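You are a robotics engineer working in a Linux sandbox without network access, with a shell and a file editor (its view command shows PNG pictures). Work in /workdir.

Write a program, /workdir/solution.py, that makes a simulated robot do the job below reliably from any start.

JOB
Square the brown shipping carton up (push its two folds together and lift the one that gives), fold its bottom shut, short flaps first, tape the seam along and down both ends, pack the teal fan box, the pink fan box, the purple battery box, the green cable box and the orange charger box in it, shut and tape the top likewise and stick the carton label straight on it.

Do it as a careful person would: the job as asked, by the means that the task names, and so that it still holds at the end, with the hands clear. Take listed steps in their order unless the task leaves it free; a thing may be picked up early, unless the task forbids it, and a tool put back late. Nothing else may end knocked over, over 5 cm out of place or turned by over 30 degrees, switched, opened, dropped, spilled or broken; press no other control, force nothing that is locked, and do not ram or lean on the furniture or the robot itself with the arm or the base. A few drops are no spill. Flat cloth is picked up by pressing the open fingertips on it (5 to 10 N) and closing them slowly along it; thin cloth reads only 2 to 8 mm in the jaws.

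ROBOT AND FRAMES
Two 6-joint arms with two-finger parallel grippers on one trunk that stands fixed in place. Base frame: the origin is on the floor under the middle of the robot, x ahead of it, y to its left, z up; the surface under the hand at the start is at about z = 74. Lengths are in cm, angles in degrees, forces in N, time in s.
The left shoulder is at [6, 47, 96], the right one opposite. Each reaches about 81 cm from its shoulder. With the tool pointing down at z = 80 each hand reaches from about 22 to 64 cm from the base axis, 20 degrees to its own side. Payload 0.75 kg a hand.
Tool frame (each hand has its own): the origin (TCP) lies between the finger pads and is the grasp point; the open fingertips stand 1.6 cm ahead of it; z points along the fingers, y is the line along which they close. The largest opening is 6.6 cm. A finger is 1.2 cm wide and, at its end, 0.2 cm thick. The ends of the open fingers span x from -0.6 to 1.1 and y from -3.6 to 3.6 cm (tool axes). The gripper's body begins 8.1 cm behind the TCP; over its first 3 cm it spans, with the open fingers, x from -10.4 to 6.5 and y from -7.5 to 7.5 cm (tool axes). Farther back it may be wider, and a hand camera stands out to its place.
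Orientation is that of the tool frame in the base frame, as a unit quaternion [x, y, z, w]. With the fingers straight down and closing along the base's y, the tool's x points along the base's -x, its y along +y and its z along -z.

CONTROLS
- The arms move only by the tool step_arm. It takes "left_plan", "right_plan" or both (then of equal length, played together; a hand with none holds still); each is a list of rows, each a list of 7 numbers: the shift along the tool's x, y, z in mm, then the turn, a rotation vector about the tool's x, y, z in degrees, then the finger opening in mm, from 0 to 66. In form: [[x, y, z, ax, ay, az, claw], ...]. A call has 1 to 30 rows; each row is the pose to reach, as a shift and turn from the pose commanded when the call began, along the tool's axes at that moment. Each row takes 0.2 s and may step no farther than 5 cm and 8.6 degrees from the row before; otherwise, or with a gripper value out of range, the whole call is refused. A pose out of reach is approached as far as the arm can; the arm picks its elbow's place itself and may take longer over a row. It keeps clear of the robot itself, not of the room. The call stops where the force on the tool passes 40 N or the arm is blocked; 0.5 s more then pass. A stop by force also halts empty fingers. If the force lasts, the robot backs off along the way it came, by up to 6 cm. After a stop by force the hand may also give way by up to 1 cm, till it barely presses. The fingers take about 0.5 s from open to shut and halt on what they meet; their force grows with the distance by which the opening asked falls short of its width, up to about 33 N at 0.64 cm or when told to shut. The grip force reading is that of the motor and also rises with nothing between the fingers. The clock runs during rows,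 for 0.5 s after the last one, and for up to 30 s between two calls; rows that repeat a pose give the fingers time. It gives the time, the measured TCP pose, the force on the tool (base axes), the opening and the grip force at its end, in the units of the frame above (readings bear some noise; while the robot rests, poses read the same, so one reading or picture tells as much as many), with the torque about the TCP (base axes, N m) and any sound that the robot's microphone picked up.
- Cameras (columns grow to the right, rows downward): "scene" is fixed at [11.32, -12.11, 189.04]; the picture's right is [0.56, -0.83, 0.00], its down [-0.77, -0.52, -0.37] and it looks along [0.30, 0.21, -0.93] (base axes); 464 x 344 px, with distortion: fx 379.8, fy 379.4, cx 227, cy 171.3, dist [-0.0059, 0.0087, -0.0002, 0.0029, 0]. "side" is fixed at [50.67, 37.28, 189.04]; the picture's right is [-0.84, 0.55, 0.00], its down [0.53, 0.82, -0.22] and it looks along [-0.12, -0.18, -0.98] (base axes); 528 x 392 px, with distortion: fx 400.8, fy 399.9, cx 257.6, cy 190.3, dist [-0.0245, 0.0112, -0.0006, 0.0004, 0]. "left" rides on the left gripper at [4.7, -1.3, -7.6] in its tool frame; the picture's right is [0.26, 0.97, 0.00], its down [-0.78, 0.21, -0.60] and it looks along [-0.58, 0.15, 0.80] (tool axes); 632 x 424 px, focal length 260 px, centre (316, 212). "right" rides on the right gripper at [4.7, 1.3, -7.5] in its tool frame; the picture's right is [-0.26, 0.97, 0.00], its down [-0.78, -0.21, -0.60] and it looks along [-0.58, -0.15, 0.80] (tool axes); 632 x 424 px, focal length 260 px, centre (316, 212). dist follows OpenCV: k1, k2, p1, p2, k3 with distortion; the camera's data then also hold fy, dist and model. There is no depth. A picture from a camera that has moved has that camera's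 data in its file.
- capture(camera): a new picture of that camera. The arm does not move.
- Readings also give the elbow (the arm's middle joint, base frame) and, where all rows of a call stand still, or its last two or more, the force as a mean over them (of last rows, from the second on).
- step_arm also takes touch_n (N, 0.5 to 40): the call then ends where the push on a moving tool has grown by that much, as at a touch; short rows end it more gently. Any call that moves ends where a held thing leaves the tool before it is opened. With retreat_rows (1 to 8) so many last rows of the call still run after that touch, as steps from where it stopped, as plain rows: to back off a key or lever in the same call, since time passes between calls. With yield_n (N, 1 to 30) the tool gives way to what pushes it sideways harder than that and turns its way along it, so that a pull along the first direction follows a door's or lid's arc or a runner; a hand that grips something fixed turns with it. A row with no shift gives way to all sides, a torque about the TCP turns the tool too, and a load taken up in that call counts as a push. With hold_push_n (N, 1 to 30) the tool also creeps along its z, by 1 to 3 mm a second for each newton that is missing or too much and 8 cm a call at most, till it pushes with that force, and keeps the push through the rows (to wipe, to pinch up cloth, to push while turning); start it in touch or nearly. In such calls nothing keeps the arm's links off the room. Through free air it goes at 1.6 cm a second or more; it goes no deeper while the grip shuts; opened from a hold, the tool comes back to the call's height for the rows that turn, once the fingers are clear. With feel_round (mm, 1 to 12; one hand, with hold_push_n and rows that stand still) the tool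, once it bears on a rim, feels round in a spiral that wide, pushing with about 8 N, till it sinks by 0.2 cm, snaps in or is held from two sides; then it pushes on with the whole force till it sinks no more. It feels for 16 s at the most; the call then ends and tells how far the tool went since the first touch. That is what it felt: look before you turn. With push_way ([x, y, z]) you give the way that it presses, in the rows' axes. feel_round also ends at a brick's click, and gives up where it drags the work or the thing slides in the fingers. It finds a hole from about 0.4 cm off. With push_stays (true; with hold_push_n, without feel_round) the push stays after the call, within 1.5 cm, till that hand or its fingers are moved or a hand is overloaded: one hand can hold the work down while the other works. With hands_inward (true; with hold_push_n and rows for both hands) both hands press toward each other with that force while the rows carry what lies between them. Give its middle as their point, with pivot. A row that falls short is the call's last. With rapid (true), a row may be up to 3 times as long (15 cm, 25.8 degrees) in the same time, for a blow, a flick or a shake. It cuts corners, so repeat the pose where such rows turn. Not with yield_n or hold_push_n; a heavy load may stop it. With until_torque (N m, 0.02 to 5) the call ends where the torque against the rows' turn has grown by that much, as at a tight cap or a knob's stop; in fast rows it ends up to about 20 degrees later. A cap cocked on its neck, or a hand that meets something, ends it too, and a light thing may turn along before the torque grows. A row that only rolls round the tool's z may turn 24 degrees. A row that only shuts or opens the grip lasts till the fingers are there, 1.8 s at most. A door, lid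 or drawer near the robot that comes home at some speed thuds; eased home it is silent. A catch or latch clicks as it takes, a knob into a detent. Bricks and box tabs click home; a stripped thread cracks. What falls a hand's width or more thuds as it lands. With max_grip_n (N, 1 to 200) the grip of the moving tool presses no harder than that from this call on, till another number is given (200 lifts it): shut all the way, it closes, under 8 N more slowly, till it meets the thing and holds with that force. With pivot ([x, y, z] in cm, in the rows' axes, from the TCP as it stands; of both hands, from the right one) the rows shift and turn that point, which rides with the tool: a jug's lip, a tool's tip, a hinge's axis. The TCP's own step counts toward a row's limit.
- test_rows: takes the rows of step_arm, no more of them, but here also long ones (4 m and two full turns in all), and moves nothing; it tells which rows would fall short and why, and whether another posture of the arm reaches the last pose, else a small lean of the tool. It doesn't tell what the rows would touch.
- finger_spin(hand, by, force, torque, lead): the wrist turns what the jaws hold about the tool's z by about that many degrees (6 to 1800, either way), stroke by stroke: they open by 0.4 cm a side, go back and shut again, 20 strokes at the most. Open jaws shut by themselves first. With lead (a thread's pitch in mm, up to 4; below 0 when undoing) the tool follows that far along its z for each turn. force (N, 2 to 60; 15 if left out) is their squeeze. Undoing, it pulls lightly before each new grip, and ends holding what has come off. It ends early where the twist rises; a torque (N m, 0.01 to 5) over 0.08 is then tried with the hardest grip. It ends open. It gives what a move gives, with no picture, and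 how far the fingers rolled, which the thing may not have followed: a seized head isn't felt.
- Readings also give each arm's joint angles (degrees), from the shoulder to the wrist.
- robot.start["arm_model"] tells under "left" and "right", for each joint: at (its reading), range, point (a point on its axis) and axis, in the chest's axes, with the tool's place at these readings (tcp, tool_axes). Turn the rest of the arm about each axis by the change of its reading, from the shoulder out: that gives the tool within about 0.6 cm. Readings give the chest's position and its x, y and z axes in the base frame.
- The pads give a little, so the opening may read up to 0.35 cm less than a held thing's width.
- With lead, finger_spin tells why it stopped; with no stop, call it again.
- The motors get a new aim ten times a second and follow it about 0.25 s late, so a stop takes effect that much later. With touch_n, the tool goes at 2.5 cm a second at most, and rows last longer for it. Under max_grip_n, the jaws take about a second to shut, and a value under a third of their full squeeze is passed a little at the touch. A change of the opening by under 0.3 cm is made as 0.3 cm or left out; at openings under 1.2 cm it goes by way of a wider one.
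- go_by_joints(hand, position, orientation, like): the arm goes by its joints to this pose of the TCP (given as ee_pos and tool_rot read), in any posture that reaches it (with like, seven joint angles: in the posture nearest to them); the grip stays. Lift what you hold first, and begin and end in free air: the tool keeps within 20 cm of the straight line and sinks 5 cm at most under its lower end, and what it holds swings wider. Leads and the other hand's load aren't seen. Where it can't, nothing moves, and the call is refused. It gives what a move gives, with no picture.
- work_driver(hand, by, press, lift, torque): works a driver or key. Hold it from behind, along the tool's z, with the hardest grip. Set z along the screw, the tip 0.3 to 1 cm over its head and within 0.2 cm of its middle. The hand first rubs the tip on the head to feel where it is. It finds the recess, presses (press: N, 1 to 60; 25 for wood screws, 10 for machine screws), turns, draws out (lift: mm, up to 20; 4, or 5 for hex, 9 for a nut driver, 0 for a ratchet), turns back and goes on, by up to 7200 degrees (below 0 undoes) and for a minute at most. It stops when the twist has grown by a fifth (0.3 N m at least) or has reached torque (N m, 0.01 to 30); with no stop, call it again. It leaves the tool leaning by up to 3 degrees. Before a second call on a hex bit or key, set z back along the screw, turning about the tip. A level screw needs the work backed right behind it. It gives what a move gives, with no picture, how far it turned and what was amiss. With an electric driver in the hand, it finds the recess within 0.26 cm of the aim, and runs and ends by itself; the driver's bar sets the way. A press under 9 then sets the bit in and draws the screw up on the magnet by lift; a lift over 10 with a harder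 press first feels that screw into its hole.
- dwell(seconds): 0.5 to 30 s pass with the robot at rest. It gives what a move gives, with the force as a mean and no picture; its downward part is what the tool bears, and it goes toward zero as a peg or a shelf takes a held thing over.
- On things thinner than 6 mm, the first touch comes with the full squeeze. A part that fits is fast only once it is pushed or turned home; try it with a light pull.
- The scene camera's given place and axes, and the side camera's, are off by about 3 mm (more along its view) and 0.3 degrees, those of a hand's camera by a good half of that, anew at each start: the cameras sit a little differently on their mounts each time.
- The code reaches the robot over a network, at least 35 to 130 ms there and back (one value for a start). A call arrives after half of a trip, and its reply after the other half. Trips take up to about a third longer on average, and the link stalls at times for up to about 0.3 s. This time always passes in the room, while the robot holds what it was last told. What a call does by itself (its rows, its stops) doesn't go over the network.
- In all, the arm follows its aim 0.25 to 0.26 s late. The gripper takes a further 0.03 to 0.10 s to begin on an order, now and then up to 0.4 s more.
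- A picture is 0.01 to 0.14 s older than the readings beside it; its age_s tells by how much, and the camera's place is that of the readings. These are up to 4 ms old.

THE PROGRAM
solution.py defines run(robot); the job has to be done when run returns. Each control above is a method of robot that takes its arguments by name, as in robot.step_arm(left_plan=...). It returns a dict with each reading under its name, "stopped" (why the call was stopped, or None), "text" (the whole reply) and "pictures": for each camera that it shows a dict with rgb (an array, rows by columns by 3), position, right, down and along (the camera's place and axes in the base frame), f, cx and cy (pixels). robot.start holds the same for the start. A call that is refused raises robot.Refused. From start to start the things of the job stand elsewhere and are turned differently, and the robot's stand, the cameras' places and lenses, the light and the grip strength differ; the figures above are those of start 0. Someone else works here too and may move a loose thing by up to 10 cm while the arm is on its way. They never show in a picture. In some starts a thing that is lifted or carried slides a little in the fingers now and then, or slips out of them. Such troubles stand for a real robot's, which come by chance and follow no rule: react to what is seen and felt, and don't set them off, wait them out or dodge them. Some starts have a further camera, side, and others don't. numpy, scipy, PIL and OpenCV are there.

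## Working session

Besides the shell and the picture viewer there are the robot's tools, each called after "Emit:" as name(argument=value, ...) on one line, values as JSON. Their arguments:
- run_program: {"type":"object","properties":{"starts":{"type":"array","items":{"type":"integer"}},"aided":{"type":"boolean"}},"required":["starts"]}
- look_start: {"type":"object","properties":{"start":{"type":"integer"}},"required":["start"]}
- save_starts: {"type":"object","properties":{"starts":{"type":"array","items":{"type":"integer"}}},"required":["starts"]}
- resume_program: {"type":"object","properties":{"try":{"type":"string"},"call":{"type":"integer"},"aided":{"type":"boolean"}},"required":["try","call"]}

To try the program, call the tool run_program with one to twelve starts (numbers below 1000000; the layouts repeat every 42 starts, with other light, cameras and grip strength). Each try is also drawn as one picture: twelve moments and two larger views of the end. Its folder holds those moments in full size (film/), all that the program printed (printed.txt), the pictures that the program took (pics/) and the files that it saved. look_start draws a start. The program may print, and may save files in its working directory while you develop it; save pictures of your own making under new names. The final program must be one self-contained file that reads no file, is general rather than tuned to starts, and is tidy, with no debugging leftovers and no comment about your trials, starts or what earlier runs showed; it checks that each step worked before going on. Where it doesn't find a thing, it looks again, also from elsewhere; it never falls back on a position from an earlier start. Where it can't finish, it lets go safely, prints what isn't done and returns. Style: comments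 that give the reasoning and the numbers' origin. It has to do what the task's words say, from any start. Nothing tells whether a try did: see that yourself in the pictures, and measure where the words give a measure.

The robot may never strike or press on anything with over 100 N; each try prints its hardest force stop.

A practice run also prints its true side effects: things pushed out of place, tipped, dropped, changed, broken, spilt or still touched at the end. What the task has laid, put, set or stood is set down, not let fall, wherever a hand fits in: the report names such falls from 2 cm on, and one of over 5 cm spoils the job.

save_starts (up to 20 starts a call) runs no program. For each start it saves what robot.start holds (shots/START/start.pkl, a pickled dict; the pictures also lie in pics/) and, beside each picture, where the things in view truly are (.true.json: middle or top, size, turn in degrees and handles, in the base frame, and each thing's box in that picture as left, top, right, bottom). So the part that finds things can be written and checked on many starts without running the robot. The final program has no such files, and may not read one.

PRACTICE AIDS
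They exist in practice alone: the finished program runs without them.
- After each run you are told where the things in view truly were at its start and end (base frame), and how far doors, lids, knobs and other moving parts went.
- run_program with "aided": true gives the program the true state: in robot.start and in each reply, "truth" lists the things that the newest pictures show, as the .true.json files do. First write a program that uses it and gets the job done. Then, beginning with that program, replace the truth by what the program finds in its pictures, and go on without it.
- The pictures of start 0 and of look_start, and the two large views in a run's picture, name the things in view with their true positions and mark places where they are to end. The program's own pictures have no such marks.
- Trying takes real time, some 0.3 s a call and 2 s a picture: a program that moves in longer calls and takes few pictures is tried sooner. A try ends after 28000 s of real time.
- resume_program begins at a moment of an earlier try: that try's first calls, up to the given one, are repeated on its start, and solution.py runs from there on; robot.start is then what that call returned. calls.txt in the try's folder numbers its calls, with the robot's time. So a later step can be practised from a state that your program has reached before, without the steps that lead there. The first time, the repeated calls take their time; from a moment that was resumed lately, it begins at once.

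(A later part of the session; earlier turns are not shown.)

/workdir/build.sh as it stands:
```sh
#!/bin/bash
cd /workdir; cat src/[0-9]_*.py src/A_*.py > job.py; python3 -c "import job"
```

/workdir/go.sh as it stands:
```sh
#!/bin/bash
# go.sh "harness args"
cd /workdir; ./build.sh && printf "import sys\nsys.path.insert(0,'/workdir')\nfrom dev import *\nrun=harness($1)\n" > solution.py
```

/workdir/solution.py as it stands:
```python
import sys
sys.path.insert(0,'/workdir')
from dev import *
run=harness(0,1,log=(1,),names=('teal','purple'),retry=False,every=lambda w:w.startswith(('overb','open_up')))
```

Emit:
run_program(starts=[212,2,44,17,30,215], aided=true)

```text
start 212: the program ran to its end; ended at 108 s after 65 calls; force stops 0; side effects: none; picture: runs/168_start212/film.png
truly, at the start (base frame, cm): brown shipping carton middle [39.0, 14.0, 74.2], turned -90.0 degrees; teal fan box middle [48.0, 33.5, 77.3], turned 0.0 degrees; brown shipping carton inside top [34.5, 14.0, 83.3], turned -90.0 degrees; pink fan box middle [48.0, 43.0, 77.3], turned 2.0 degrees; purple battery box middle [31.0, 32.2, 75.2], turned 0.0 degrees; green cable box middle [31.0, 39.2, 75.2], turned -3.0 degrees; orange charger box middle [42.7, 51.8, 75.7], turned -175.0 degrees; carton label middle [49.5, -39.0, 81.5], turned -90.0 degrees; brown shipping carton back bottom flap middle [29.4, -4.0, 75.2], turned to 0.0 degrees (shut 90.0, open 0.0); brown shipping carton back wall middle [39.0, -4.0, 75.2], turned to 178.0 degrees (shut 90.0, open 0.0); brown shipping carton front bottom flap middle [29.4, 14.0, 74.2], turned to 0.0 degrees (shut 90.0, open 0.0); brown shipping carton left bottom flap middle [29.8, 17.5, 74.9], turned to 0.0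 degrees (shut 90.0, open 0.0); brown shipping carton left wall middle [39.0, 17.5, 74.9], turned to 2.0 degrees (shut 90.0, open 0.0); brown shipping carton back top flap middle [48.6, -4.0, 75.2], turned to 0.0 degrees (shut 90.0, open 0.0); brown shipping carton front top flap middle [48.6, 14.0, 74.2], turned to 0.0 degrees (shut 90.0, open 0.0); brown shipping carton left top flap middle [48.2, 17.5, 74.9], turned to 0.0 degrees (shut 90.0, open 0.0)
truly, at the end (base frame, cm): brown shipping carton middle [39.6, 3.6, 74.2], turned -90.0 degrees; teal fan box middle [48.1, 33.5, 77.3], turned 0.0 degrees; pink fan box middle [48.0, 43.0, 77.3], turned 2.0 degrees; purple battery box middle [31.0, 32.2, 75.2], turned 0.0 degrees; green cable box middle [31.0, 39.2, 75.2], turned -3.0 degrees; orange charger box middle [42.7, 51.8, 75.7], turned -175.0 degrees; carton label middle [49.5, -39.0, 81.5], turned -90.0 degrees; brown shipping carton right bottom flap middle [30.3, -8.7, 83.4], turned to 0.0 degrees (shut 90.0, open 0.0); brown shipping carton left bottom flap middle [30.3, 16.6, 83.4], turned to 0.0 degrees (shut 90.0, open 0.0); brown shipping carton back bottom flap middle [29.9, 4.2, 92.5], turned to 0.0 degrees (shut 90.0, open 0.0); brown shipping carton right wall middle [39.5, -8.8, 83.4], turned to 91.7 degrees (shut 90.0, open 0.0); brown shipping carton left wall middle [39.6, 16.6, 83.4], turned to 91.7 degrees (shut 90.0, open 0.0); brown shipping carton back wall middle [39.6, 4.2, 92.5], turned to 88.3 degrees (shut 90.0, open 0.0); brown shipping carton right top flap middle [48.8, -8.8, 83.4], turned to -0.0 degrees (shut 90.0, open 0.0); brown shipping carton left top flap middle [48.8, 16.6, 83.4], turned to 0.0 degrees (shut 90.0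, open 0.0); red tape gun middle [40.4, -26.1, 76.9], turned 10.0 degrees
truly, parts that move: brown shipping carton back bottom flap turns from 90 (shut) to 0 (open) degrees: 0 at the start, 0 to 0 on the way, 0 at the end; brown shipping carton back wall turns from 90 (shut) to 0 (open) degrees: 178 at the start, 45 to 178 on the way, 88.3 at the end; brown shipping carton front bottom flap turns from 90 (shut) to 0 (open) degrees: 0 at the start, 0 to 0.3 on the way, 0.3 at the end; brown shipping carton left bottom flap turns from 90 (shut) to 0 (open) degrees: 0 at the start, 0 to 0 on the way, 0 at the end; brown shipping carton left wall turns from 90 (shut) to 0 (open) degrees: 2 at the start, 2 to 135 on the way, 91.7 at the end; brown shipping carton back top flap turns from 90 (shut) to 0 (open) degrees: 0 at the start, 0 to 0 on the way, 0 at the end; brown shipping carton front top flap turns from 90 (shut) to 0 (open) degrees: 0 at the start, 0 to 1.3 on the way, 1.3 at the end; brown shipping carton left top flap turns from 90 (shut) to 0 (open) degrees: 0 at the start, 0 to 0 on the way, 0 at the end

start 2: the program ran to its end; ended at 110 s after 65 calls; force stops 0; side effects: none; picture: runs/168_start2/film.png
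truly, at the start (base frame, cm): brown shipping carton middle [39.0, 14.0, 74.2], turned -90.0 degrees; teal fan box middle [48.0, 33.5, 77.3], turned 0.0 degrees; brown shipping carton inside top [34.5, 14.0, 83.3], turned -90.0 degrees; pink fan box middle [48.0, 43.0, 77.3], turned 2.0 degrees; purple battery box middle [31.0, 32.2, 75.2], turned 0.0 degrees; green cable box middle [31.0, 39.2, 75.2], turned -3.0 degrees; orange charger box middle [42.7, 51.8, 75.7], turned -175.0 degrees; carton label middle [49.5, -39.0, 81.5], turned -90.0 degrees; brown shipping carton back bottom flap middle [29.4, -4.0, 75.2], turned to 0.0 degrees (shut 90.0, open 0.0); brown shipping carton back wall middle [39.0, -4.0, 75.2], turned to 178.0 degrees (shut 90.0, open 0.0); brown shipping carton right wall middle [39.0, -7.5, 74.5], turned to 2.0 degrees (shut 90.0, open 0.0); brown shipping carton front bottom flap middle [29.4, 14.0, 74.2], turned to 0.0 degrees (shut 90.0, open 0.0); brown shipping carton left bottom flap middle [29.8, 17.5, 74.9], turned to 0.0 degrees (shut 90.0, open 0.0); brown shipping carton left wall middle [39.0, 17.5, 74.9], turned to 2.0 degrees (shut 90.0, open 0.0); brown shipping carton back top flap middle [48.6, -4.0, 75.2], turned to 0.0 degrees (shut 90.0, open 0.0); brown shipping carton front top flap middle [48.6, 14.0, 74.2], turned to 0.0 degrees (shut 90.0, open 0.0)
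truly, at the end (base frame, cm): brown shipping carton middle [39.8, 3.5, 74.2], turned -89.0 degrees; teal fan box middle [48.0, 33.5, 77.3], turned 0.0 degrees; pink fan box middle [48.0, 43.0, 77.3], turned 2.0 degrees; purple battery box middle [31.0, 32.2, 75.2], turned 0.0 degrees; green cable box middle [31.0, 39.2, 75.2], turned -3.0 degrees; orange charger box middle [42.7, 51.8, 75.7], turned -175.0 degrees; carton label middle [49.5, -39.0, 81.5], turned -90.0 degrees; brown shipping carton right bottom flap middle [30.8, -9.1, 83.4], turned to -0.0 degrees (shut 90.0, open 0.0); brown shipping carton left bottom flap middle [30.3, 16.3, 83.4], turned to 0.0 degrees (shut 90.0, open 0.0); brown shipping carton back bottom flap middle [30.2, 3.9, 92.5], turned to 0.0 degrees (shut 90.0, open 0.0); brown shipping carton right wall middle [40.1, -8.9, 83.4], turned to 91.9 degrees (shut 90.0, open 0.0); brown shipping carton left wall middle [39.6, 16.5, 83.4], turned to 91.9 degrees (shut 90.0, open 0.0); brown shipping carton back wall middle [39.8, 4.1, 92.5], turned to 88.1 degrees (shut 90.0, open 0.0); brown shipping carton left top flap middle [48.8, 16.7, 83.4], turned to 0.0 degrees (shut 90.0, open 0.0); brown shipping carton right top flap middle [49.3, -8.7, 83.4], turned to 0.0 degrees (shut 90.0, open 0.0); red tape gun middle [40.4, -26.1, 76.9], turned 10.0 degrees
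truly, parts that move: brown shipping carton back bottom flap turns from 90 (shut) to 0 (open) degrees: 0 at the start, 0 to 0 on the way, 0 at the end; brown shipping carton back wall turns from 90 (shut) to 0 (open) degrees: 178 at the start, 45 to 178 on the way, 88.1 at the end; brown shipping carton right wall turns from 90 (shut) to 0 (open) degrees: 2 at the start, 2 to 91.9 on the way, 91.9 at the end; brown shipping carton front bottom flap turns from 90 (shut) to 0 (open) degrees: 0 at the start, 0 to 0.3 on the way, 0.3 at the end; brown shipping carton left bottom flap turns from 90 (shut) to 0 (open) degrees: 0 at the start, 0 to 0 on the way, 0 at the end; brown shipping carton left wall turns from 90 (shut) to 0 (open) degrees: 2 at the start, 2 to 135 on the way, 91.9 at the end; brown shipping carton back top flap turns from 90 (shut) to 0 (open) degrees: 0 at the start, 0 to 0 on the way, 0 at the end; brown shipping carton front top flap turns from 90 (shut) to 0 (open) degrees: 0 at the start, 0 to 0.7 on the way, 0.7 at the end

start 44: the program ran to its end; ended at 111 s after 65 calls; force stops 0; side effects: none; picture: runs/168_start44/film.png
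truly, at the start (base frame, cm): brown shipping carton middle [39.0, 14.0, 74.2], turned -90.0 degrees; teal fan box middle [48.0, 33.5, 77.3], turned 0.0 degrees; brown shipping carton inside top [34.5, 14.0, 83.3], turned -90.0 degrees; pink fan box middle [48.0, 43.0, 77.3], turned 2.0 degrees; purple battery box middle [31.0, 32.2, 75.2], turned 0.0 degrees; green cable box middle [31.0, 39.2, 75.2], turned -3.0 degrees; orange charger box middle [42.7, 51.8, 75.7], turned -175.0 degrees; carton label middle [49.5, -39.0, 81.5], turned -90.0 degrees; brown shipping carton back bottom flap middle [29.4, -4.0, 75.2], turned to 0.0 degrees (shut 90.0, open 0.0); brown shipping carton right bottom flap middle [29.8, -7.5, 74.5], turned to -0.0 degrees (shut 90.0, open 0.0); brown shipping carton back wall middle [39.0, -4.0, 75.2], turned to 178.0 degrees (shut 90.0, open 0.0); brown shipping carton front bottom flap middle [29.4, 14.0, 74.2], turned to 0.0 degrees (shut 90.0, open 0.0); brown shipping carton left bottom flap middle [29.8, 17.5, 74.9], turned to 0.0 degrees (shut 90.0, open 0.0); brown shipping carton left wall middle [39.0, 17.5, 74.9], turned to 2.0 degrees (shut 90.0, open 0.0); brown shipping carton back top flap middle [48.6, -4.0, 75.2], turned to 0.0 degrees (shut 90.0, open 0.0); brown shipping carton front top flap middle [48.6, 14.0, 74.2], turned to 0.0 degrees (shut 90.0, open 0.0)
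truly, at the end (base frame, cm): brown shipping carton middle [39.7, 3.7, 74.2], turned -89.0 degrees; teal fan box middle [48.0, 33.5, 77.3], turned 0.0 degrees; brown shipping carton inside top [35.3, 3.6, 83.3], turned -89.0 degrees; pink fan box middle [48.0, 43.0, 77.3], turned 2.0 degrees; purple battery box middle [31.0, 32.2, 75.2], turned 0.0 degrees; green cable box middle [31.0, 39.2, 75.2], turned -3.0 degrees; orange charger box middle [42.7, 51.8, 75.7], turned -175.0 degrees; carton label middle [49.5, -39.0, 81.5], turned -90.0 degrees; brown shipping carton right bottom flap middle [30.6, -8.9, 83.4], turned to -0.0 degrees (shut 90.0, open 0.0); brown shipping carton left bottom flap middle [30.3, 16.5, 83.4], turned to 0.0 degrees (shut 90.0, open 0.0); brown shipping carton back bottom flap middle [30.1, 4.0, 92.5], turned to 0.0 degrees (shut 90.0, open 0.0); brown shipping carton right wall middle [39.9, -8.8, 83.4], turned to 91.3 degrees (shut 90.0, open 0.0); brown shipping carton left wall middle [39.6, 16.6, 83.4], turned to 91.3 degrees (shut 90.0, open 0.0); brown shipping carton back wall middle [39.7, 4.1, 92.5], turned to 88.7 degrees (shut 90.0, open 0.0); brown shipping carton right top flap middle [49.1, -8.7, 83.4], turned to -0.0 degrees (shut 90.0, open 0.0); brown shipping carton left top flap middle [48.8, 16.7, 83.4], turned to 0.0 degrees (shut 90.0, open 0.0)
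truly, parts that move: brown shipping carton back bottom flap turns from 90 (shut) to 0 (open) degrees: 0 at the start, 0 to 0 on the way, 0 at the end; brown shipping carton right bottom flap turns from 90 (shut) to 0 (open) degrees: -0 at the start, -0 to -0 on the way, -0 at the end; brown shipping carton back wall turns from 90 (shut) to 0 (open) degrees: 178 at the start, 45 to 178 on the way, 88.7 at the end; brown shipping carton front bottom flap turns from 90 (shut) to 0 (open) degrees: 0 at the start, 0 to 0.1 on the way, 0.1 at the end; brown shipping carton left bottom flap turns from 90 (shut) to 0 (open) degrees: 0 at the start, 0 to 0 on the way, 0 at the end; brown shipping carton left wall turns from 90 (shut) to 0 (open) degrees: 2 at the start, 2 to 135 on the way, 91.3 at the end; brown shipping carton back top flap turns from 90 (shut) to 0 (open) degrees: 0 at the start, 0 to 0 on the way, 0 at the end; brown shipping carton front top flap turns from 90 (shut) to 0 (open) degrees: 0 at the start, 0 to 0 on the way, 0 at the end

start 17: the program ran to its end; ended at 109 s after 65 calls; force stops 0; side effects: none; picture: runs/168_start17/film.png
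truly, at the start (base frame, cm): brown shipping carton middle [36.2, 12.0, 74.2], turned -94.0 degrees; teal fan box middle [48.9, 31.9, 77.3], turned -179.0 degrees; brown shipping carton inside top [31.7, 12.4, 83.3], turned -94.0 degrees; pink fan box middle [51.9, 47.7, 77.3], turned -61.0 degrees; purple battery box middle [27.9, 32.0, 75.2], turned 135.0 degrees; green cable box middle [25.9, 43.4, 75.2], turned -89.0 degrees; orange charger box middle [37.4, 48.0, 75.7], turned -45.0 degrees; carton label middle [58.7, -40.3, 81.5], turned -97.0 degrees; brown shipping carton back bottom flap middle [25.3, -5.2, 75.2], turned to 0.0 degrees (shut 90.0, open 0.0); brown shipping carton back wall middle [34.9, -5.9, 75.2], turned to 178.0 degrees (shut 90.0, open 0.0); brown shipping carton right bottom flap middle [25.4, -8.8, 74.5], turned to -0.0 degrees (shut 90.0, open 0.0); brown shipping carton front bottom flap middle [26.5, 12.7, 74.2], turned to 0.0 degrees (shut 90.0, open 0.0); brown shipping carton left bottom flap middle [27.2, 16.2, 74.9], turned to 0.0 degrees (shut 90.0, open 0.0); brown shipping carton left wall middle [36.4, 15.5, 74.9], turned to 2.0 degrees (shut 90.0, open 0.0); brown shipping carton back top flap middle [44.5, -6.6, 75.2], turned to 0.0 degrees (shut 90.0, open 0.0); brown shipping carton front top flap middle [45.8, 11.3, 74.2], turned to 0.0 degrees (shut 90.0, open 0.0)
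truly, at the end (base frame, cm): brown shipping carton middle [36.4, 3.3, 74.2], turned -93.0 degrees; teal fan box middle [49.5, 31.8, 77.3], turned -177.0 degrees; pink fan box middle [51.9, 47.7, 77.3], turned -61.0 degrees; purple battery box middle [27.9, 32.0, 75.2], turned 135.0 degrees; green cable box middle [25.9, 43.4, 75.2], turned -89.0 degrees; orange charger box middle [37.4, 48.0, 75.7], turned -45.0 degrees; carton label middle [58.7, -40.3, 81.5], turned -97.0 degrees; brown shipping carton right bottom flap middle [26.5, -8.6, 83.4], turned to -0.0 degrees (shut 90.0, open 0.0); brown shipping carton left bottom flap middle [27.8, 16.7, 83.4], turned to 0.0 degrees (shut 90.0, open 0.0); brown shipping carton right wall middle [35.8, -9.1, 83.4], turned to 92.1 degrees (shut 90.0, open 0.0); brown shipping carton back bottom flap middle [26.8, 4.4, 92.5], turned to 0.0 degrees (shut 90.0, open 0.0); brown shipping carton left wall middle [37.1, 16.3, 83.4], turned to 92.1 degrees (shut 90.0, open 0.0); brown shipping carton back wall middle [36.4, 3.9, 92.5], turned to 87.9 degrees (shut 90.0, open 0.0); brown shipping carton right top flap middle [45.0, -9.5, 83.4], turned to -0.0 degrees (shut 90.0, open 0.0); brown shipping carton left top flap middle [46.3, 15.8, 83.4], turned to 0.0 degrees (shut 90.0, open 0.0); brown shipping carton back top flap middle [46.0, 3.5, 92.5], turned to 0.0 degrees (shut 90.0, open 0.0)
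truly, parts that move: brown shipping carton back bottom flap turns from 90 (shut) to 0 (open) degrees: 0 at the start, 0 to 0 on the way, 0 at the end; brown shipping carton back wall turns from 90 (shut) to 0 (open) degrees: 178 at the start, 45 to 178 on the way, 87.9 at the end; brown shipping carton right bottom flap turns from 90 (shut) to 0 (open) degrees: -0 at the start, -0 to -0 on the way, -0 at the end; brown shipping carton front bottom flap turns from 90 (shut) to 0 (open) degrees: 0 at the start, 0 to 0.2 on the way, 0.2 at the end; brown shipping carton left bottom flap turns from 90 (shut) to 0 (open) degrees: 0 at the start, 0 to 0 on the way, 0 at the end; brown shipping carton left wall turns from 90 (shut) to 0 (open) degrees: 2 at the start, 2 to 135 on the way, 92.1 at the end; brown shipping carton back top flap turns from 90 (shut) to 0 (open) degrees: 0 at the start, 0 to 0 on the way, 0 at the end; brown shipping carton front top flap turns from 90 (shut) to 0 (open) degrees: 0 at the start, 0 to 0.1 on the way, 0.1 at the end

start 30: the program ran to its end; ended at 130 s after 74 calls; force stops 0; side effects: none; picture: runs/168_start30/film.png
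truly, at the start (base frame, cm): teal fan box middle [61.9, 44.7, 77.3], turned 3.0 degrees; brown shipping carton inside top [49.0, 24.2, 83.3], turned -96.0 degrees; pink fan box middle [62.7, 60.0, 77.3], turned -155.0 degrees; purple battery box middle [43.6, 42.0, 75.2], turned -4.0 degrees; green cable box middle [45.5, 48.6, 75.2], turned -11.0 degrees; orange charger box middle [37.6, 56.8, 75.7], turned 72.0 degrees; carton label middle [50.1, -30.5, 81.5], turned -121.0 degrees; brown shipping carton back bottom flap middle [41.9, 6.9, 75.2], turned to 0.0 degrees (shut 90.0, open 0.0); brown shipping carton right bottom flap middle [41.9, 3.4, 74.5], turned to -0.0 degrees (shut 90.0, open 0.0); brown shipping carton left bottom flap middle [44.7, 28.2, 74.9], turned to 0.0 degrees (shut 90.0, open 0.0); brown shipping carton right wall middle [51.1, 2.3, 74.5], turned to 2.0 degrees (shut 90.0, open 0.0); brown shipping carton back wall middle [51.5, 5.8, 75.2], turned to 178.0 degrees (shut 90.0, open 0.0); brown shipping carton front bottom flap middle [43.9, 24.8, 74.2], turned to 0.0 degrees (shut 90.0, open 0.0); brown shipping carton left wall middle [53.8, 27.2, 74.9], turned to 2.0 degrees (shut 90.0, open 0.0); red tape gun middle [52.5, -16.4, 76.9], turned -8.0 degrees; brown shipping carton back top flap middle [61.0, 4.8, 75.2], turned to 0.0 degrees (shut 90.0, open 0.0)
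truly, at the end (base frame, cm): brown shipping carton middle [46.1, 6.6, 74.2], turned -93.0 degrees; teal fan box middle [61.9, 44.7, 77.3], turned 3.0 degrees; pink fan box middle [62.7, 60.0, 77.3], turned -155.0 degrees; purple battery box middle [43.6, 42.0, 75.2], turned -4.0 degrees; green cable box middle [45.5, 48.6, 75.2], turned -11.0 degrees; orange charger box middle [37.6, 56.8, 75.7], turned 72.0 degrees; carton label middle [50.1, -30.5, 81.5], turned -121.0 degrees; brown shipping carton back bottom flap middle [36.6, 7.7, 92.5], turned to 0.0 degrees (shut 90.0, open 0.0); brown shipping carton left bottom flap middle [37.6, 20.0, 83.4], turned to 0.0 degrees (shut 90.0, open 0.0); brown shipping carton right bottom flap middle [36.3, -5.3, 83.4], turned to 0.0 degrees (shut 90.0, open 0.0); brown shipping carton back wall middle [46.2, 7.2, 92.5], turned to 88.2 degrees (shut 90.0, open 0.0); brown shipping carton left wall middle [46.8, 19.6, 83.4], turned to 91.8 degrees (shut 90.0, open 0.0); brown shipping carton right wall middle [45.5, -5.7, 83.4], turned to 91.8 degrees (shut 90.0, open 0.0); brown shipping carton back top flap middle [55.8, 6.7, 92.5], turned to 0.0 degrees (shut 90.0, open 0.0); brown shipping carton right top flap middle [54.8, -6.2, 83.4], turned to 0.0 degrees (shut 90.0, open 0.0); brown shipping carton left top flap middle [56.0, 19.1, 83.4], turned to 0.0 degrees (shut 90.0, open 0.0)
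truly, parts that move: brown shipping carton back bottom flap turns from 90 (shut) to 0 (open) degrees: 0 at the start, 0 to 0 on the way, 0 at the end; brown shipping carton right bottom flap turns from 90 (shut) to 0 (open) degrees: -0 at the start, -0 to -0 on the way, 0 at the end; brown shipping carton left bottom flap turns from 90 (shut) to 0 (open) degrees: 0 at the start, 0 to 0 on the way, 0 at the end; brown shipping carton right wall turns from 90 (shut) to 0 (open) degrees: 2 at the start, 2 to 135 on the way, 91.8 at the end; brown shipping carton back wall turns from 90 (shut) to 0 (open) degrees: 178 at the start, 45 to 178 on the way, 88.2 at the end; brown shipping carton front bottom flap turns from 90 (shut) to 0 (open) degrees: 0 at the start, 0 to 0.1 on the way, 0.1 at the end; brown shipping carton left wall turns from 90 (shut) to 0 (open) degrees: 2 at the start, 2 to 135 on the way, 91.8 at the end; brown shipping carton back top flap turns from 90 (shut) to 0 (open) degrees: 0 at the start, 0 to 0 on the way, 0 at the end

start 215: the program ran to its end; ended at 114 s after 65 calls; force stops 0; side effects: none; picture: runs/168_start215/film.png
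truly, at the start (base frame, cm): brown shipping carton middle [39.0, 14.0, 74.2], turned -90.0 degrees; teal fan box middle [55.5, 41.6, 77.3], turned -13.0 degrees; brown shipping carton inside top [34.5, 14.0, 83.3], turned -90.0 degrees; pink fan box middle [33.2, 44.3, 77.3], turned 2.0 degrees; purple battery box middle [51.7, 30.7, 75.2], turned 22.0 degrees; green cable box middle [28.0, 53.7, 75.2], turned 99.0 degrees; orange charger box middle [45.2, 53.6, 75.7], turned -165.0 degrees; carton label middle [49.5, -39.0, 81.5], turned -90.0 degrees; brown shipping carton back bottom flap middle [29.4, -4.0, 75.2], turned to 0.0 degrees (shut 90.0, open 0.0); brown shipping carton right bottom flap middle [29.8, -7.5, 74.5], turned to -0.0 degrees (shut 90.0, open 0.0); brown shipping carton back wall middle [39.0, -4.0, 75.2], turned to 178.0 degrees (shut 90.0, open 0.0); brown shipping carton right wall middle [39.0, -7.5, 74.5], turned to 2.0 degrees (shut 90.0, open 0.0); brown shipping carton front bottom flap middle [29.4, 14.0, 74.2], turned to 0.0 degrees (shut 90.0, open 0.0); brown shipping carton left bottom flap middle [29.8, 17.5, 74.9], turned to 0.0 degrees (shut 90.0, open 0.0); brown shipping carton left wall middle [39.0, 17.5, 74.9], turned to 2.0 degrees (shut 90.0, open 0.0); brown shipping carton back top flap middle [48.6, -4.0, 75.2], turned to 0.0 degrees (shut 90.0, open 0.0)
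truly, at the end (base frame, cm): brown shipping carton middle [39.9, 3.7, 74.2], turned -88.0 degrees; teal fan box middle [55.5, 41.6, 77.3], turned -13.0 degrees; pink fan box middle [33.2, 44.3, 77.3], turned 2.0 degrees; purple battery box middle [51.7, 30.9, 75.2], turned 20.0 degrees; green cable box middle [28.0, 53.7, 75.2], turned 99.0 degrees; orange charger box middle [45.2, 53.6, 75.7], turned -165.0 degrees; carton label middle [49.5, -39.0, 81.5], turned -90.0 degrees; brown shipping carton right bottom flap middle [31.1, -9.0, 83.4], turned to -0.0 degrees (shut 90.0, open 0.0); brown shipping carton left bottom flap middle [30.2, 16.4, 83.4], turned to 0.0 degrees (shut 90.0, open 0.0); brown shipping carton back bottom flap middle [30.3, 4.0, 92.5], turned to 0.0 degrees (shut 90.0, open 0.0); brown shipping carton right wall middle [40.3, -8.7, 83.4], turned to 92.0 degrees (shut 90.0, open 0.0); brown shipping carton left wall middle [39.5, 16.7, 83.4], turned to 92.0 degrees (shut 90.0, open 0.0); brown shipping carton back wall middle [39.9, 4.3, 92.5], turned to 88.0 degrees (shut 90.0, open 0.0); brown shipping carton left top flap middle [48.7, 17.0, 83.4], turned to 0.0 degrees (shut 90.0, open 0.0); brown shipping carton right top flap middle [49.5, -8.4, 83.4], turned to -0.0 degrees (shut 90.0, open 0.0); red tape gun middle [40.4, -26.1, 76.9], turned 10.0 degrees
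truly, parts that move: brown shipping carton back bottom flap turns from 90 (shut) to 0 (open) degrees: 0 at the start, 0 to 0 on the way, 0 at the end; brown shipping carton right bottom flap turns from 90 (shut) to 0 (open) degrees: -0 at the start, -0 to -0 on the way, -0 at the end; brown shipping carton back wall turns from 90 (shut) to 0 (open) degrees: 178 at the start, 45 to 178 on the way, 88 at the end; brown shipping carton right wall turns from 90 (shut) to 0 (open) degrees: 2 at the start, 2 to 135 on the way, 92 at the end; brown shipping carton front bottom flap turns from 90 (shut) to 0 (open) degrees: 0 at the start, 0 to 0.1 on the way, 0.1 at the end; brown shipping carton left bottom flap turns from 90 (shut) to 0 (open) degrees: 0 at the start, 0 to 0 on the way, 0 at the end; brown shipping carton left wall turns from 90 (shut) to 0 (open) degrees: 2 at the start, 2 to 135 on the way, 92 at the end; brown shipping carton back top flap turns from 90 (shut) to 0 (open) degrees: 0 at the start, 0 to 0 on the way, 0 at the end
```

```bash
cd /workdir && for d in runs/168_*; do echo $d; grep -E 'open_up:11(46|50|52)|overbend:11(66|70)|^== 1|FAIL|^tube' $d/log.txt | sed -E 's/ (purple|teal)\[[^]]*\]/ /g; s/ o[0-9.]+//g; s/(open_up|overbend)://' | head -9 | cut -c1-150; done
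```

```text
runs/168_start17
#51 1146 L e[0.5 0.4 0.0] F[1 7 1] R e[-0.1 -0.2 -0.2] F[-5 -10 1] | bw96 lw84 135/0 -177/0
#52 1150 R e[-0.0 -0.2 0.1] F[-2 -7 20] | bw95 lw85 135/0 -177/0
#53 1152 L e[-0.2 0.4 -0.5] F[1 -0 -3] | bw95 lw85 135/0 -177/0
#56 1166 L e[0.4 0.4 -0.3] F[2 0 9] R e[-0.0 -0.1 -0.1] F[-2 -4 9] | bw76 lw104 135/0 -177/0
#57 1170 R e[0.1 0.1 -0.2] F[4 5 0] | bw76 lw104 135/0 -177/0
tube [36.1  3.7 -2.9 91.2]
== 1 squaring the carton: call 65 t=109 cpu=3 carton 36.1 3.7 -3 | C[36.4 3.3 74.2]-93/0 135/0 -177/0
runs/168_start2
#51 1146 L e[0.2 0.2 -0.0] F[1 5 -0] R e[0.5 -0.4 -0.1] F[-3 -11 1] | bw96 lw84 0/0 0/0
#52 1150 R e[0.4 -0.4 -0.2] F[-1 -6 16] | bw95 ftf1 lw85 0/0 0/0
#53 1152 L e[0.0 0.2 -0.1] F[1 -2 -3] | bw95 lw85 0/0 0/0
#56 1166 L e[0.3 0.7 -0.6] F[2 1 8] R e[0.4 -0.2 -0.4] F[-3 -6 5] | bw76 ftf1 lw104 0/0 0/0
#57 1170 R e[0.6 -0.0 -0.3] F[3 2 -0] | bw77 ftf1 lw103 0/0 0/0
tube [39.2  3.5  1.2 91.4]
== 1 squaring the carton: call 65 t=110 cpu=3 carton 39.2 3.5 1 | C[39.8 3.5 74.2]-89/0 0/0 0/0
runs/168_start212
#51 1146 L e[0.3 0.5 -0.2] F[1 7 -0] R e[0.3 -0.3 -0.1] F[-3 -11 2] | bw97 ftf1 lw83 0/0 0/0
#52 1150 R e[0.1 -0.1 -0.2] F[-3 -7 15] | bw96 ftf1 lw84 0/0 0/0
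#53 1152 L e[-0.1 0.4 -0.2] F[1 0 -3] | bw96 lw84 0/0 0/0
#56 1166 L e[0.2 0.7 -0.4] F[0 2 9] R e[0.1 -0.2 -0.3] F[-3 -6 7] | bw78 ftf1 lw102 0/0 0/0
#57 1170 R e[0.0 -0.0 -0.5] F[4 3 -0] | bw78 ftf1 lw102 0/0 0/0
tube [39.   3.7 -0.2 91.5]
== 1 squaring the carton: call 65 t=108 cpu=3 carton 39.0 3.7 -0 | C[39.6 3.6 74.2]-90/0 0/0 0/0
runs/168_start215
#51 1146 L e[0.4 0.5 -0.3] F[1 5 -0] R e[0.2 -0.2 -0.1] F[-4 -11 2] | bw97 lw83 20/0 rw83 -13/0
#52 1150 R e[0.3 -0.2 -0.2] F[-2 -7 18] | bw96 lw84 20/0 rw84 -13/0
#53 1152 L e[0.1 0.4 -0.4] F[1 -0 -4] | bw96 lw84 20/0 rw84 -13/0
#56 1166 L e[0.3 0.9 -0.2] F[-1 4 12] R e[0.1 -0.2 -0.3] F[-4 -9 10] | bw78 lw102 20/0 rw102 -13/0
#57 1170 R e[0.2 0.2 -0.5] F[4 4 -0] | bw79 lw101 20/0 rw101 -13/0
tube [39.3  3.8  1.7 91.2]
== 1 squaring the carton: call 65 t=114 cpu=3 carton 39.3 3.8 2 | C[39.9 3.7 74.2]-88/0 20/0 -13/0
runs/168_start30
#60 1146 L e[0.3 0.7 -0.4] F[1 7 -1] R e[0.4 -0.4 0.2] F[-6 -12 2] | bw97 lw83 -4/0 rw83 3/0
#61 1150 R e[0.2 -0.3 0.1] F[-2 -6 17] | bw97 lw83 -4/0 rw83 3/0
#62 1152 L e[-0.1 0.2 -0.6] F[0 -1 -3] | bw97 lw83 -4/0 rw83 3/0
#65 1166 L e[0.5 1.2 -0.2] F[0 2 13] R e[0.2 -0.2 0.2] F[-5 -8 11] | bw78 lw102 -4/0 rw102 3/0
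#66 1170 R e[0.2 0.1 -0.6] F[7 6 1] | bw80 lw100 -4/0 rw100 3/0
tube [46.6  6.1 -3.7 91.7]
== 1 squaring the carton: call 74 t=129 cpu=5 carton 46.6 6.1 -4 | C[46.1 6.6 74.2]-93/0 -4/0 3/0
runs/168_start44
#51 1146 L e[0.4 0.4 -0.2] F[1 6 -1] R e[0.5 -0.3 -0.0] F[-3 -11 1] | bw97 lw83 0/0 rw83 0/0
#52 1150 R e[0.2 -0.2 -0.1] F[-1 -6 14] | bw96 lw84 0/0 rw84 0/0
#53 1152 L e[-0.2 0.1 -0.4] F[0 -0 -3] | bw96 lw84 0/0 rw84 0/0
#56 1166 L e[0.4 0.7 -0.3] F[3 -0 8] R e[0.2 -0.1 -0.2] F[-1 -6 8] | bw78 lw102 0/0 rw102 0/0
#57 1170 R e[0.2 0.2 -0.3] F[3 4 1] | bw78 lw102 0/0 rw102 0/0
tube [39.1  3.9  0.5 91.3]
== 1 squaring the carton: call 65 t=110 cpu=3 carton 39.1 3.9 1 | C[39.7 3.7 74.2]-89/0 0/0 0/0
```

```bash
cd /workdir && cat src/8_pack.py; cat runs/162_start215/printed.txt; cat runs/162_start213/printed.txt; ./go.sh "0,13,log=(8,9,10,11,12,13),names=('teal','pink','purple','green','orange')"
```

```text
# ---------------------------------------------------------------------------------------------
# Packing
# ---------------------------------------------------------------------------------------------

FLOOR = 0.75  # the folded bottom flaps
SHELF = FLOOR + FAN[2]


@dataclass(frozen=True)
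class Berth:
    """How a box is gripped, and where the middle of its bottom goes in the carton."""
    size: tuple
    point: np.ndarray
    axes: np.ndarray
    depth: float      # of the fingertips under the box's top
    dip: float = 90   # of the hand, along the box
    along: float = 0  # of the fingers from the box's middle

    @property
    def tips(self):
        return vec(self.along, 0, self.size[2] - self.depth)

    def holding(self, point, axes, claw=0.0):
        """The hand with the box's bottom at this point."""
        grip = pointing(0, self.dip)
        return Way(point, axes @ grip, claw, at=TIP - self.tips @ grip)

    def taking(self, box, lean, claw):
        """The hand at the standing box. If it leans sideways, the box tips square to the jaws as they shut."""
        return Way(box(*self.tips + Z * claw / 4 * abs(sin(lean))), box.axes @ rot(X, lean) @ pointing(0, self.dip), claw)

    def eyeing(self, box):
        """Turned as for the grip, so that the arm's errors are the same in the look and in the grip."""
        return looking(box(0, 0, self.size[2]), box.axes @ pointing(0, self.dip), 31 - self.size[2])

    def tilted(self, by):
        """Gripped at another dip. In the carton the hand stands as before, so the box lands on one end."""
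        axes = self.axes @ rot(Y, -by)
        rise = self.size[0] / 2 * (abs(axes[2, 0]) - abs(self.axes[2, 0]))
        return replace(self, dip=self.dip + by, axes=axes, point=self.point + rise * Z)


# The hand is nearly as wide as the carton, so the fans go in leaning and rock back against the long
# walls. The flat boxes lie on them, between the short flaps' ends. The charger box is too high for
# that; the fingers only just enter the gap between the fans, so it hangs from one end to reach down.
BERTHS = dict(teal=Berth(FAN, vec(5.7, 0, FLOOR + 1.0), rot(Y, -20) @ rot(Z, -90), 3.3),
              pink=Berth(FAN, vec(-5.7, 0, FLOOR + 1.0), rot(Y, 20) @ rot(Z, -90), 3.3),
              purple=Berth(SMALL, vec(4.6, -0.7, SHELF), rot(Z, 0), 1.7, 75),
              green=Berth(SMALL, vec(-4.6, -0.7, SHELF), rot(Z, 180), 1.7, 75),
              orange=Berth(CHARGER, vec(0, 5.8, 2.5), rot(X, -30) @ rot(Z, -90), 1.1, 120, 2.5))


class Packer(Taper):

    def choose_grip(self, colour, box):
        """Either end ahead, and leaning no more than keeps the hand off the robot, the carton and the wall."""
        blocks = *BASE, Block(self.carton, (2 * WIDE + 1, 2 * LONG + 1, OVER_FLAPS))
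        leans = (0,) if SIZES[colour] == FAN else (0, -7, 7, -14, 14)

        def cost(grip):
            place, berth, lean = grip
            way = berth.taking(place, lean, OPEN)
            ways = way, *map(self.left.reaching, (way.backed(5), way.shifted(10 * Z), berth.eyeing(place)))
            angles = [self.left.solve(way, spare=2) for way in ways]
            if any(q is None for q in angles) or np.ptp(angles, axis=0).max() > 120:
                return np.inf
            body = np.vstack([way.tcp + HAND_BODY @ way.axes.T for way in ways])
            lack = max(1 - min(self.wall - 1 - body[:, 1].max(), *(b.gap(body).min() for b in blocks)), 0)
            straight = 3 * max(16 - min(q[4] for q in angles), 0)  # a straight wrist spins at the least move
            return 30 * lack + straight + abs(berth.dip - BERTHS[colour].dip) + 1.5 * abs(lean) + abs(angles[0][5]) / 30

        return min(itertools.product((box, box.moved(yaw=180)), (BERTHS[colour].tilted(by) for by in (0, -7, 7, -14, 14)),
                                     leans), key=cost)

    def holds(self, colour):
        """The pads give by up to 0.35 cm. The charger box fits in as well if it has fallen on its side."""
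        width = SIZES[colour][1]
        return self.left.way.claw == 0 and (CHARGER[2] if colour == "orange" else width) - 0.55 < self.left.opening < width + 0.25

    def pick(self, colour):
        """Grips the box, and tells its berth and how the hand stands."""
        left, size = self.left, SIZES[colour]

        def hover(box):
            self.boxes[colour] = box
            place, berth, _ = self.choose_grip(colour, box)
            return left.reaching(berth.eyeing(place))

        self.approach(left, PALE_BOXES[colour], self.boxes[colour], hover, lambda views: self.seek_box(colour, views))
        place, berth, lean = self.choose_grip(colour, self.boxes[colour])
        grip = berth.taking(place, lean, min(size[1] + 1.5 + abs(lean) / 20, OPEN))
        print('grip', colour, place, berth.dip, lean)
        self.move({left: left.reaching(grip.backed(berth.depth + 1.5))})
        self.arms.settle(left, within=0.12)
        if self.arms.touch(left, grip, 8, step=1) < 0.6:
            self.arms.grip(0, left)
        if not self.holds(colour):
            self.arms.grip(grip.claw, left)
            raise Trouble(f"the fingers missed the {colour} box")
        return berth, grip

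    def stow(self, berth):
        left = self.left

        def station(height, aside=0.0):
            point = berth.point + vec(aside, 0, height)
            return berth.holding(self.carton(*point), self.carton.axes @ berth.axes)

        self.find_carton(OPEN_CARTON, self.right)
        upright = pointing(self.carton.yaw + heading(berth.axes @ X), 90) @ pointing(0, berth.dip).T
        above = left.reaching(berth.holding(self.carton(0, berth.point[1] / 2 + 1, OVER_FLAPS), upright))
        self.move({left: above}, swing=True)
        self.move({left: station(8, -0.8 * np.sign(berth.point[0]))}, step=2)
        for aside in (0, -0.6, 0.6, 0):  # until it does not land on a fan's edge
            self.move({left: [station(6.5, aside), station(1.5, aside)]}, step=1, touching=True)
            if (left.here(left.way.at).point - left.way.point)[2] < 1.2:
                break
            self.move({left: station(6.5, aside)}, step=1.5, touching=True)
        else:
            raise Trouble("the box does not go into its place")
        self.move({left: station(-0.3, aside)}, step=0.6, touching=True)
        self.arms.grip(min(berth.size[1] + 0.7, OPEN), left)
        self.move({left: left.way.backed(berth.depth + 1)}, step=1, touching=True)
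        self.move({left: left.reaching(replace(above, claw=None, at=TIP))})

    def spread_fans(self):
        """Opens the fingertips between the fans, which leaves them against the walls and room for the charger box."""
        def station(height, claw):
            return Way(self.carton(0, 2, height), self.carton.axes @ pointing(-90, 90), claw)

        self.move({self.left: self.left.reaching(station(OVER_FLAPS, 0))}, swing=True)
        self.move({self.left: station(SHELF + 2, 0)}, step=2)
        self.move({self.left: [station(SHELF - 1, claw) for claw in (0, 0, 1.5, 3, 4, 4.6, 5.2, 5.2, 5.2, 3.5, 3.5)]},
                  step=1, touching=True)
        self.move({self.left: [station(SHELF + 2, 3.5), self.left.reaching(station(OVER_FLAPS, 3.5))]})

    def is_packed(self, colour):
        """Looks into the carton. The orange box's top looks as white as the others' stickers, but lies between the fans."""
        down = looking(self.carton(0, 0, SHELF), self.carton.axes @ pointing(-90, 95), 33)
        self.move({self.left: self.left.reaching(down)}, step=4, swing=True)
        colours, width, height, share = ((("orange", "white"), CHARGER[1], FLOOR + CHARGER[2], 0.5) if colour == "orange"
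                                         else ((colour,), 2 * WIDE - 2, TOP, 0.12))
        inside = placed(self.carton, block(vec(width, 2 * LONG - 2, 0), (0, 0, height)))
        area = evidence([self.eyes.hand(self.left)], (colours, ("none",)), inside)[1]
        print('inside', colour, round(area))
        return area > share * SIZES[colour][0] * SIZES[colour][1]

    def pack(self, colour):
        """A box that slips out on the way is picked up anew; one that will not go in is put back."""
        left = self.left
        for _ in range(6):
            try:
                if not self.holds(colour):
                    berth = None
                    berth, grip = self.pick(colour)
                self.lift(left)
                self.stow(berth)
            except Trouble as trouble:
                print(f"While packing the {colour} box, {trouble}.")
                self.lift(left)
            if berth and not self.holds(colour) and self.is_packed(colour):
                del self.boxes[colour]
                return
        if self.holds(colour):
            self.move({left: left.reaching(grip.shifted(10 * Z, claw=0))}, swing=True)
            self.arms.touch(left, replace(grip, claw=0), 8, step=1)
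        raise Trouble("it does not get into the carton")
While packing the teal box, the fingers missed the teal box.
While packing the orange box, the fingers missed the orange box.
While packing the orange box, the arm was stopped: stopped in row 9 (left hand): the held thing left the tool; the commanded pose is now the measured one.
While packing the orange box, the arm was stopped: stopped in row 7 (left hand): the held thing left the tool; the commanded pose is now the measured one.
While packing the orange box, the fingers missed the orange box.
While packing the orange box, the fingers missed the orange box.
While packing the orange box, the arm was stopped: stopped in row 5 (left hand): the held thing left the tool; the commanded pose is now the measured one.
While packing the orange box, it does not get into the carton.
The carton is packed and labelled.
While packing the teal box, the fingers missed the teal box.
While packing the teal box, the fingers missed the teal box.
While packing the teal box, the fingers missed the teal box.
While packing the purple box, the arm was stopped: stopped in row 7 (left hand): the held thing left the tool; the commanded pose is now the measured one.
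While taping, the arm was stopped: stopped in row 10 (right hand): the held thing left the tool; the commanded pose is now the measured one.
The carton is packed and labelled.
```

Emit:
run_program(starts=[213,215], aided=true)

```text
start 213: the program ran to its end; ended at 615 s after 389 calls; force stops 0; side effects: none; picture: runs/169_start213/film.png
truly, at the start (base frame, cm): brown shipping carton middle [39.0, 14.0, 74.2], turned -90.0 degrees; teal fan box middle [59.2, 22.4, 77.3], turned -95.0 degrees; brown shipping carton inside top [34.5, 14.0, 83.3], turned -90.0 degrees; pink fan box middle [53.4, 41.7, 77.3], turned 150.0 degrees; purple battery box middle [41.0, 29.9, 75.2], turned -6.0 degrees; green cable box middle [33.9, 44.5, 75.2], turned -178.0 degrees; orange charger box middle [29.6, 54.5, 75.7], turned 30.0 degrees; carton label middle [49.5, -39.0, 81.5], turned -90.0 degrees; brown shipping carton back bottom flap middle [29.4, -4.0, 75.2], turned to 0.0 degrees (shut 90.0, open 0.0); brown shipping carton right bottom flap middle [29.8, -7.5, 74.5], turned to -0.0 degrees (shut 90.0, open 0.0); brown shipping carton back wall middle [39.0, -4.0, 75.2], turned to 178.0 degrees (shut 90.0, open 0.0); brown shipping carton front bottom flap middle [29.4, 14.0, 74.2], turned to 0.0 degrees (shut 90.0, open 0.0); brown shipping carton left bottom flap middle [29.8, 17.5, 74.9], turned to 0.0 degrees (shut 90.0, open 0.0); brown shipping carton right wall middle [39.0, -7.5, 74.5], turned to 2.0 degrees (shut 90.0, open 0.0); brown shipping carton left wall middle [39.0, 17.5, 74.9], turned to 2.0 degrees (shut 90.0, open 0.0); brown shipping carton back top flap middle [48.6, -4.0, 75.2], turned to 0.0 degrees (shut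 90.0, open 0.0)
truly, at the end (base frame, cm): brown shipping carton middle [28.9, 5.0, 79.2], turned 89.0 degrees; teal fan box middle [43.6, 5.2, 78.0], turned -92.0 degrees; brown shipping carton inside top [38.1, 4.9, 74.8], turned 89.0 degrees; pink fan box middle [32.8, 5.1, 78.0], turned 91.0 degrees; purple battery box middle [43.0, 3.9, 82.5], turned 1.0 degrees; green cable box middle [33.5, 3.7, 82.5], turned -3.0 degrees; orange charger box middle [38.3, 11.2, 76.4], turned -90.0 degrees; carton label middle [49.5, -39.0, 81.5], turned -90.0 degrees; brown shipping carton front top flap middle [29.0, 5.0, 88.9], turned to 1.0 degrees (shut 90.0, open 0.0); brown shipping carton back top flap middle [47.4, 5.1, 88.9], turned to -1.3 degrees (shut 90.0, open 0.0); brown shipping carton right top flap middle [38.2, 17.7, 88.5], turned to 0.6 degrees (shut 90.0, open 0.0); brown shipping carton left top flap middle [38.0, -7.5, 88.5], turned to 0.9 degrees (shut 90.0, open 0.0); brown shipping carton right wall middle [38.2, 17.8, 79.2], turned to 89.0 degrees (shut 90.0, open 0.0); brown shipping carton back wall middle [47.3, 5.1, 79.2], turned to 91.0 degrees (shut 90.0, open 0.0); brown shipping carton left wall middle [38.0, -7.6, 79.2], turned to 89.0 degrees (shut 90.0, open 0.0); brown shipping carton right bottom flap middle [38.2, 13.2, 74.5], turned to 89.8 degrees (shut 90.0, open 0.0)
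truly, parts that move: brown shipping carton back bottom flap turns from 90 (shut) to 0 (open) degrees: 0 at the start, 0 to 90.3 on the way, 90 at the end; brown shipping carton right bottom flap turns from 90 (shut) to 0 (open) degrees: -0 at the start, -0.8 to 111 on the way, 89.8 at the end; brown shipping carton back wall turns from 90 (shut) to 0 (open) degrees: 178 at the start, 45 to 178 on the way, 91 at the end; brown shipping carton front bottom flap turns from 90 (shut) to 0 (open) degrees: 0 at the start, 0 to 90.3 on the way, 90 at the end; brown shipping carton left bottom flap turns from 90 (shut) to 0 (open) degrees: 0 at the start, -0.7 to 109.6 on the way, 89.8 at the end; brown shipping carton right wall turns from 90 (shut) to 0 (open) degrees: 2 at the start, 2 to 135 on the way, 89 at the end; brown shipping carton left wall turns from 90 (shut) to 0 (open) degrees: 2 at the start, 2 to 135 on the way, 89 at the end; brown shipping carton back top flap turns from 90 (shut) to 0 (open) degrees: 0 at the start, -1.7 to 4.6 on the way, -1.3 at the end

start 215: the program ran to its end; ended at 602 s after 363 calls; force stops 0; side effects: none; picture: runs/169_start215/film.png
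truly, at the start (base frame, cm): brown shipping carton middle [39.0, 14.0, 74.2], turned -90.0 degrees; teal fan box middle [55.5, 41.6, 77.3], turned -13.0 degrees; brown shipping carton inside top [34.5, 14.0, 83.3], turned -90.0 degrees; pink fan box middle [33.2, 44.3, 77.3], turned 2.0 degrees; purple battery box middle [51.7, 30.7, 75.2], turned 22.0 degrees; green cable box middle [28.0, 53.7, 75.2], turned 99.0 degrees; orange charger box middle [45.2, 53.6, 75.7], turned -165.0 degrees; carton label middle [49.5, -39.0, 81.5], turned -90.0 degrees; brown shipping carton back bottom flap middle [29.4, -4.0, 75.2], turned to 0.0 degrees (shut 90.0, open 0.0); brown shipping carton right bottom flap middle [29.8, -7.5, 74.5], turned to -0.0 degrees (shut 90.0, open 0.0); brown shipping carton back wall middle [39.0, -4.0, 75.2], turned to 178.0 degrees (shut 90.0, open 0.0); brown shipping carton right wall middle [39.0, -7.5, 74.5], turned to 2.0 degrees (shut 90.0, open 0.0); brown shipping carton front bottom flap middle [29.4, 14.0, 74.2], turned to 0.0 degrees (shut 90.0, open 0.0); brown shipping carton left bottom flap middle [29.8, 17.5, 74.9], turned to 0.0 degrees (shut 90.0, open 0.0); brown shipping carton left wall middle [39.0, 17.5, 74.9], turned to 2.0 degrees (shut 90.0, open 0.0); brown shipping carton back top flap middle [48.6, -4.0, 75.2], turned to 0.0 degrees (shut 90.0, open 0.0)
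truly, at the end (base frame, cm): brown shipping carton middle [29.4, 5.2, 79.2], turned 90.0 degrees; teal fan box middle [44.0, 5.4, 78.0], turned -91.0 degrees; brown shipping carton inside top [38.6, 5.1, 74.8], turned 90.0 degrees; pink fan box middle [33.3, 5.1, 78.0], turned -89.0 degrees; purple battery box middle [43.4, 4.3, 82.5], turned 2.0 degrees; green cable box middle [33.7, 3.9, 82.5], turned 178.0 degrees; orange charger box middle [38.6, 11.5, 76.4], turned 90.0 degrees; carton label middle [49.5, -39.0, 81.5], turned -90.0 degrees; brown shipping carton front top flap middle [29.5, 5.2, 88.9], turned to 1.1 degrees (shut 90.0, open 0.0); brown shipping carton right top flap middle [38.6, 17.6, 88.5], turned to -0.2 degrees (shut 90.0, open 0.0); brown shipping carton back top flap middle [47.8, 4.7, 88.9], turned to 0.1 degrees (shut 90.0, open 0.0); brown shipping carton left top flap middle [38.6, -7.7, 88.5], turned to 0.3 degrees (shut 90.0, open 0.0); brown shipping carton right wall middle [38.6, 17.6, 79.2], turned to 91.2 degrees (shut 90.0, open 0.0); brown shipping carton back wall middle [47.8, 4.7, 79.2], turned to 88.8 degrees (shut 90.0, open 0.0); brown shipping carton left wall middle [38.6, -7.7, 79.2], turned to 91.2 degrees (shut 90.0, open 0.0); brown shipping carton right bottom flap middle [38.5, 13.1, 74.5], turned to 89.8 degrees (shut 90.0, open 0.0)
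truly, parts that move: brown shipping carton back bottom flap turns from 90 (shut) to 0 (open) degrees: 0 at the start, -1.4 to 90.3 on the way, 90 at the end; brown shipping carton right bottom flap turns from 90 (shut) to 0 (open) degrees: -0 at the start, -1.4 to 110.5 on the way, 89.8 at the end; brown shipping carton back wall turns from 90 (shut) to 0 (open) degrees: 178 at the start, 45 to 178 on the way, 88.8 at the end; brown shipping carton right wall turns from 90 (shut) to 0 (open) degrees: 2 at the start, 2 to 135 on the way, 91.2 at the end; brown shipping carton front bottom flap turns from 90 (shut) to 0 (open) degrees: 0 at the start, 0 to 90.3 on the way, 90 at the end; brown shipping carton left bottom flap turns from 90 (shut) to 0 (open) degrees: 0 at the start, -1.6 to 110.4 on the way, 89.8 at the end; brown shipping carton left wall turns from 90 (shut) to 0 (open) degrees: 2 at the start, 2 to 135 on the way, 91.2 at the end; brown shipping carton back top flap turns from 90 (shut) to 0 (open) degrees: 0 at the start, -1.2 to 0.8 on the way, 0.1 at the end
```

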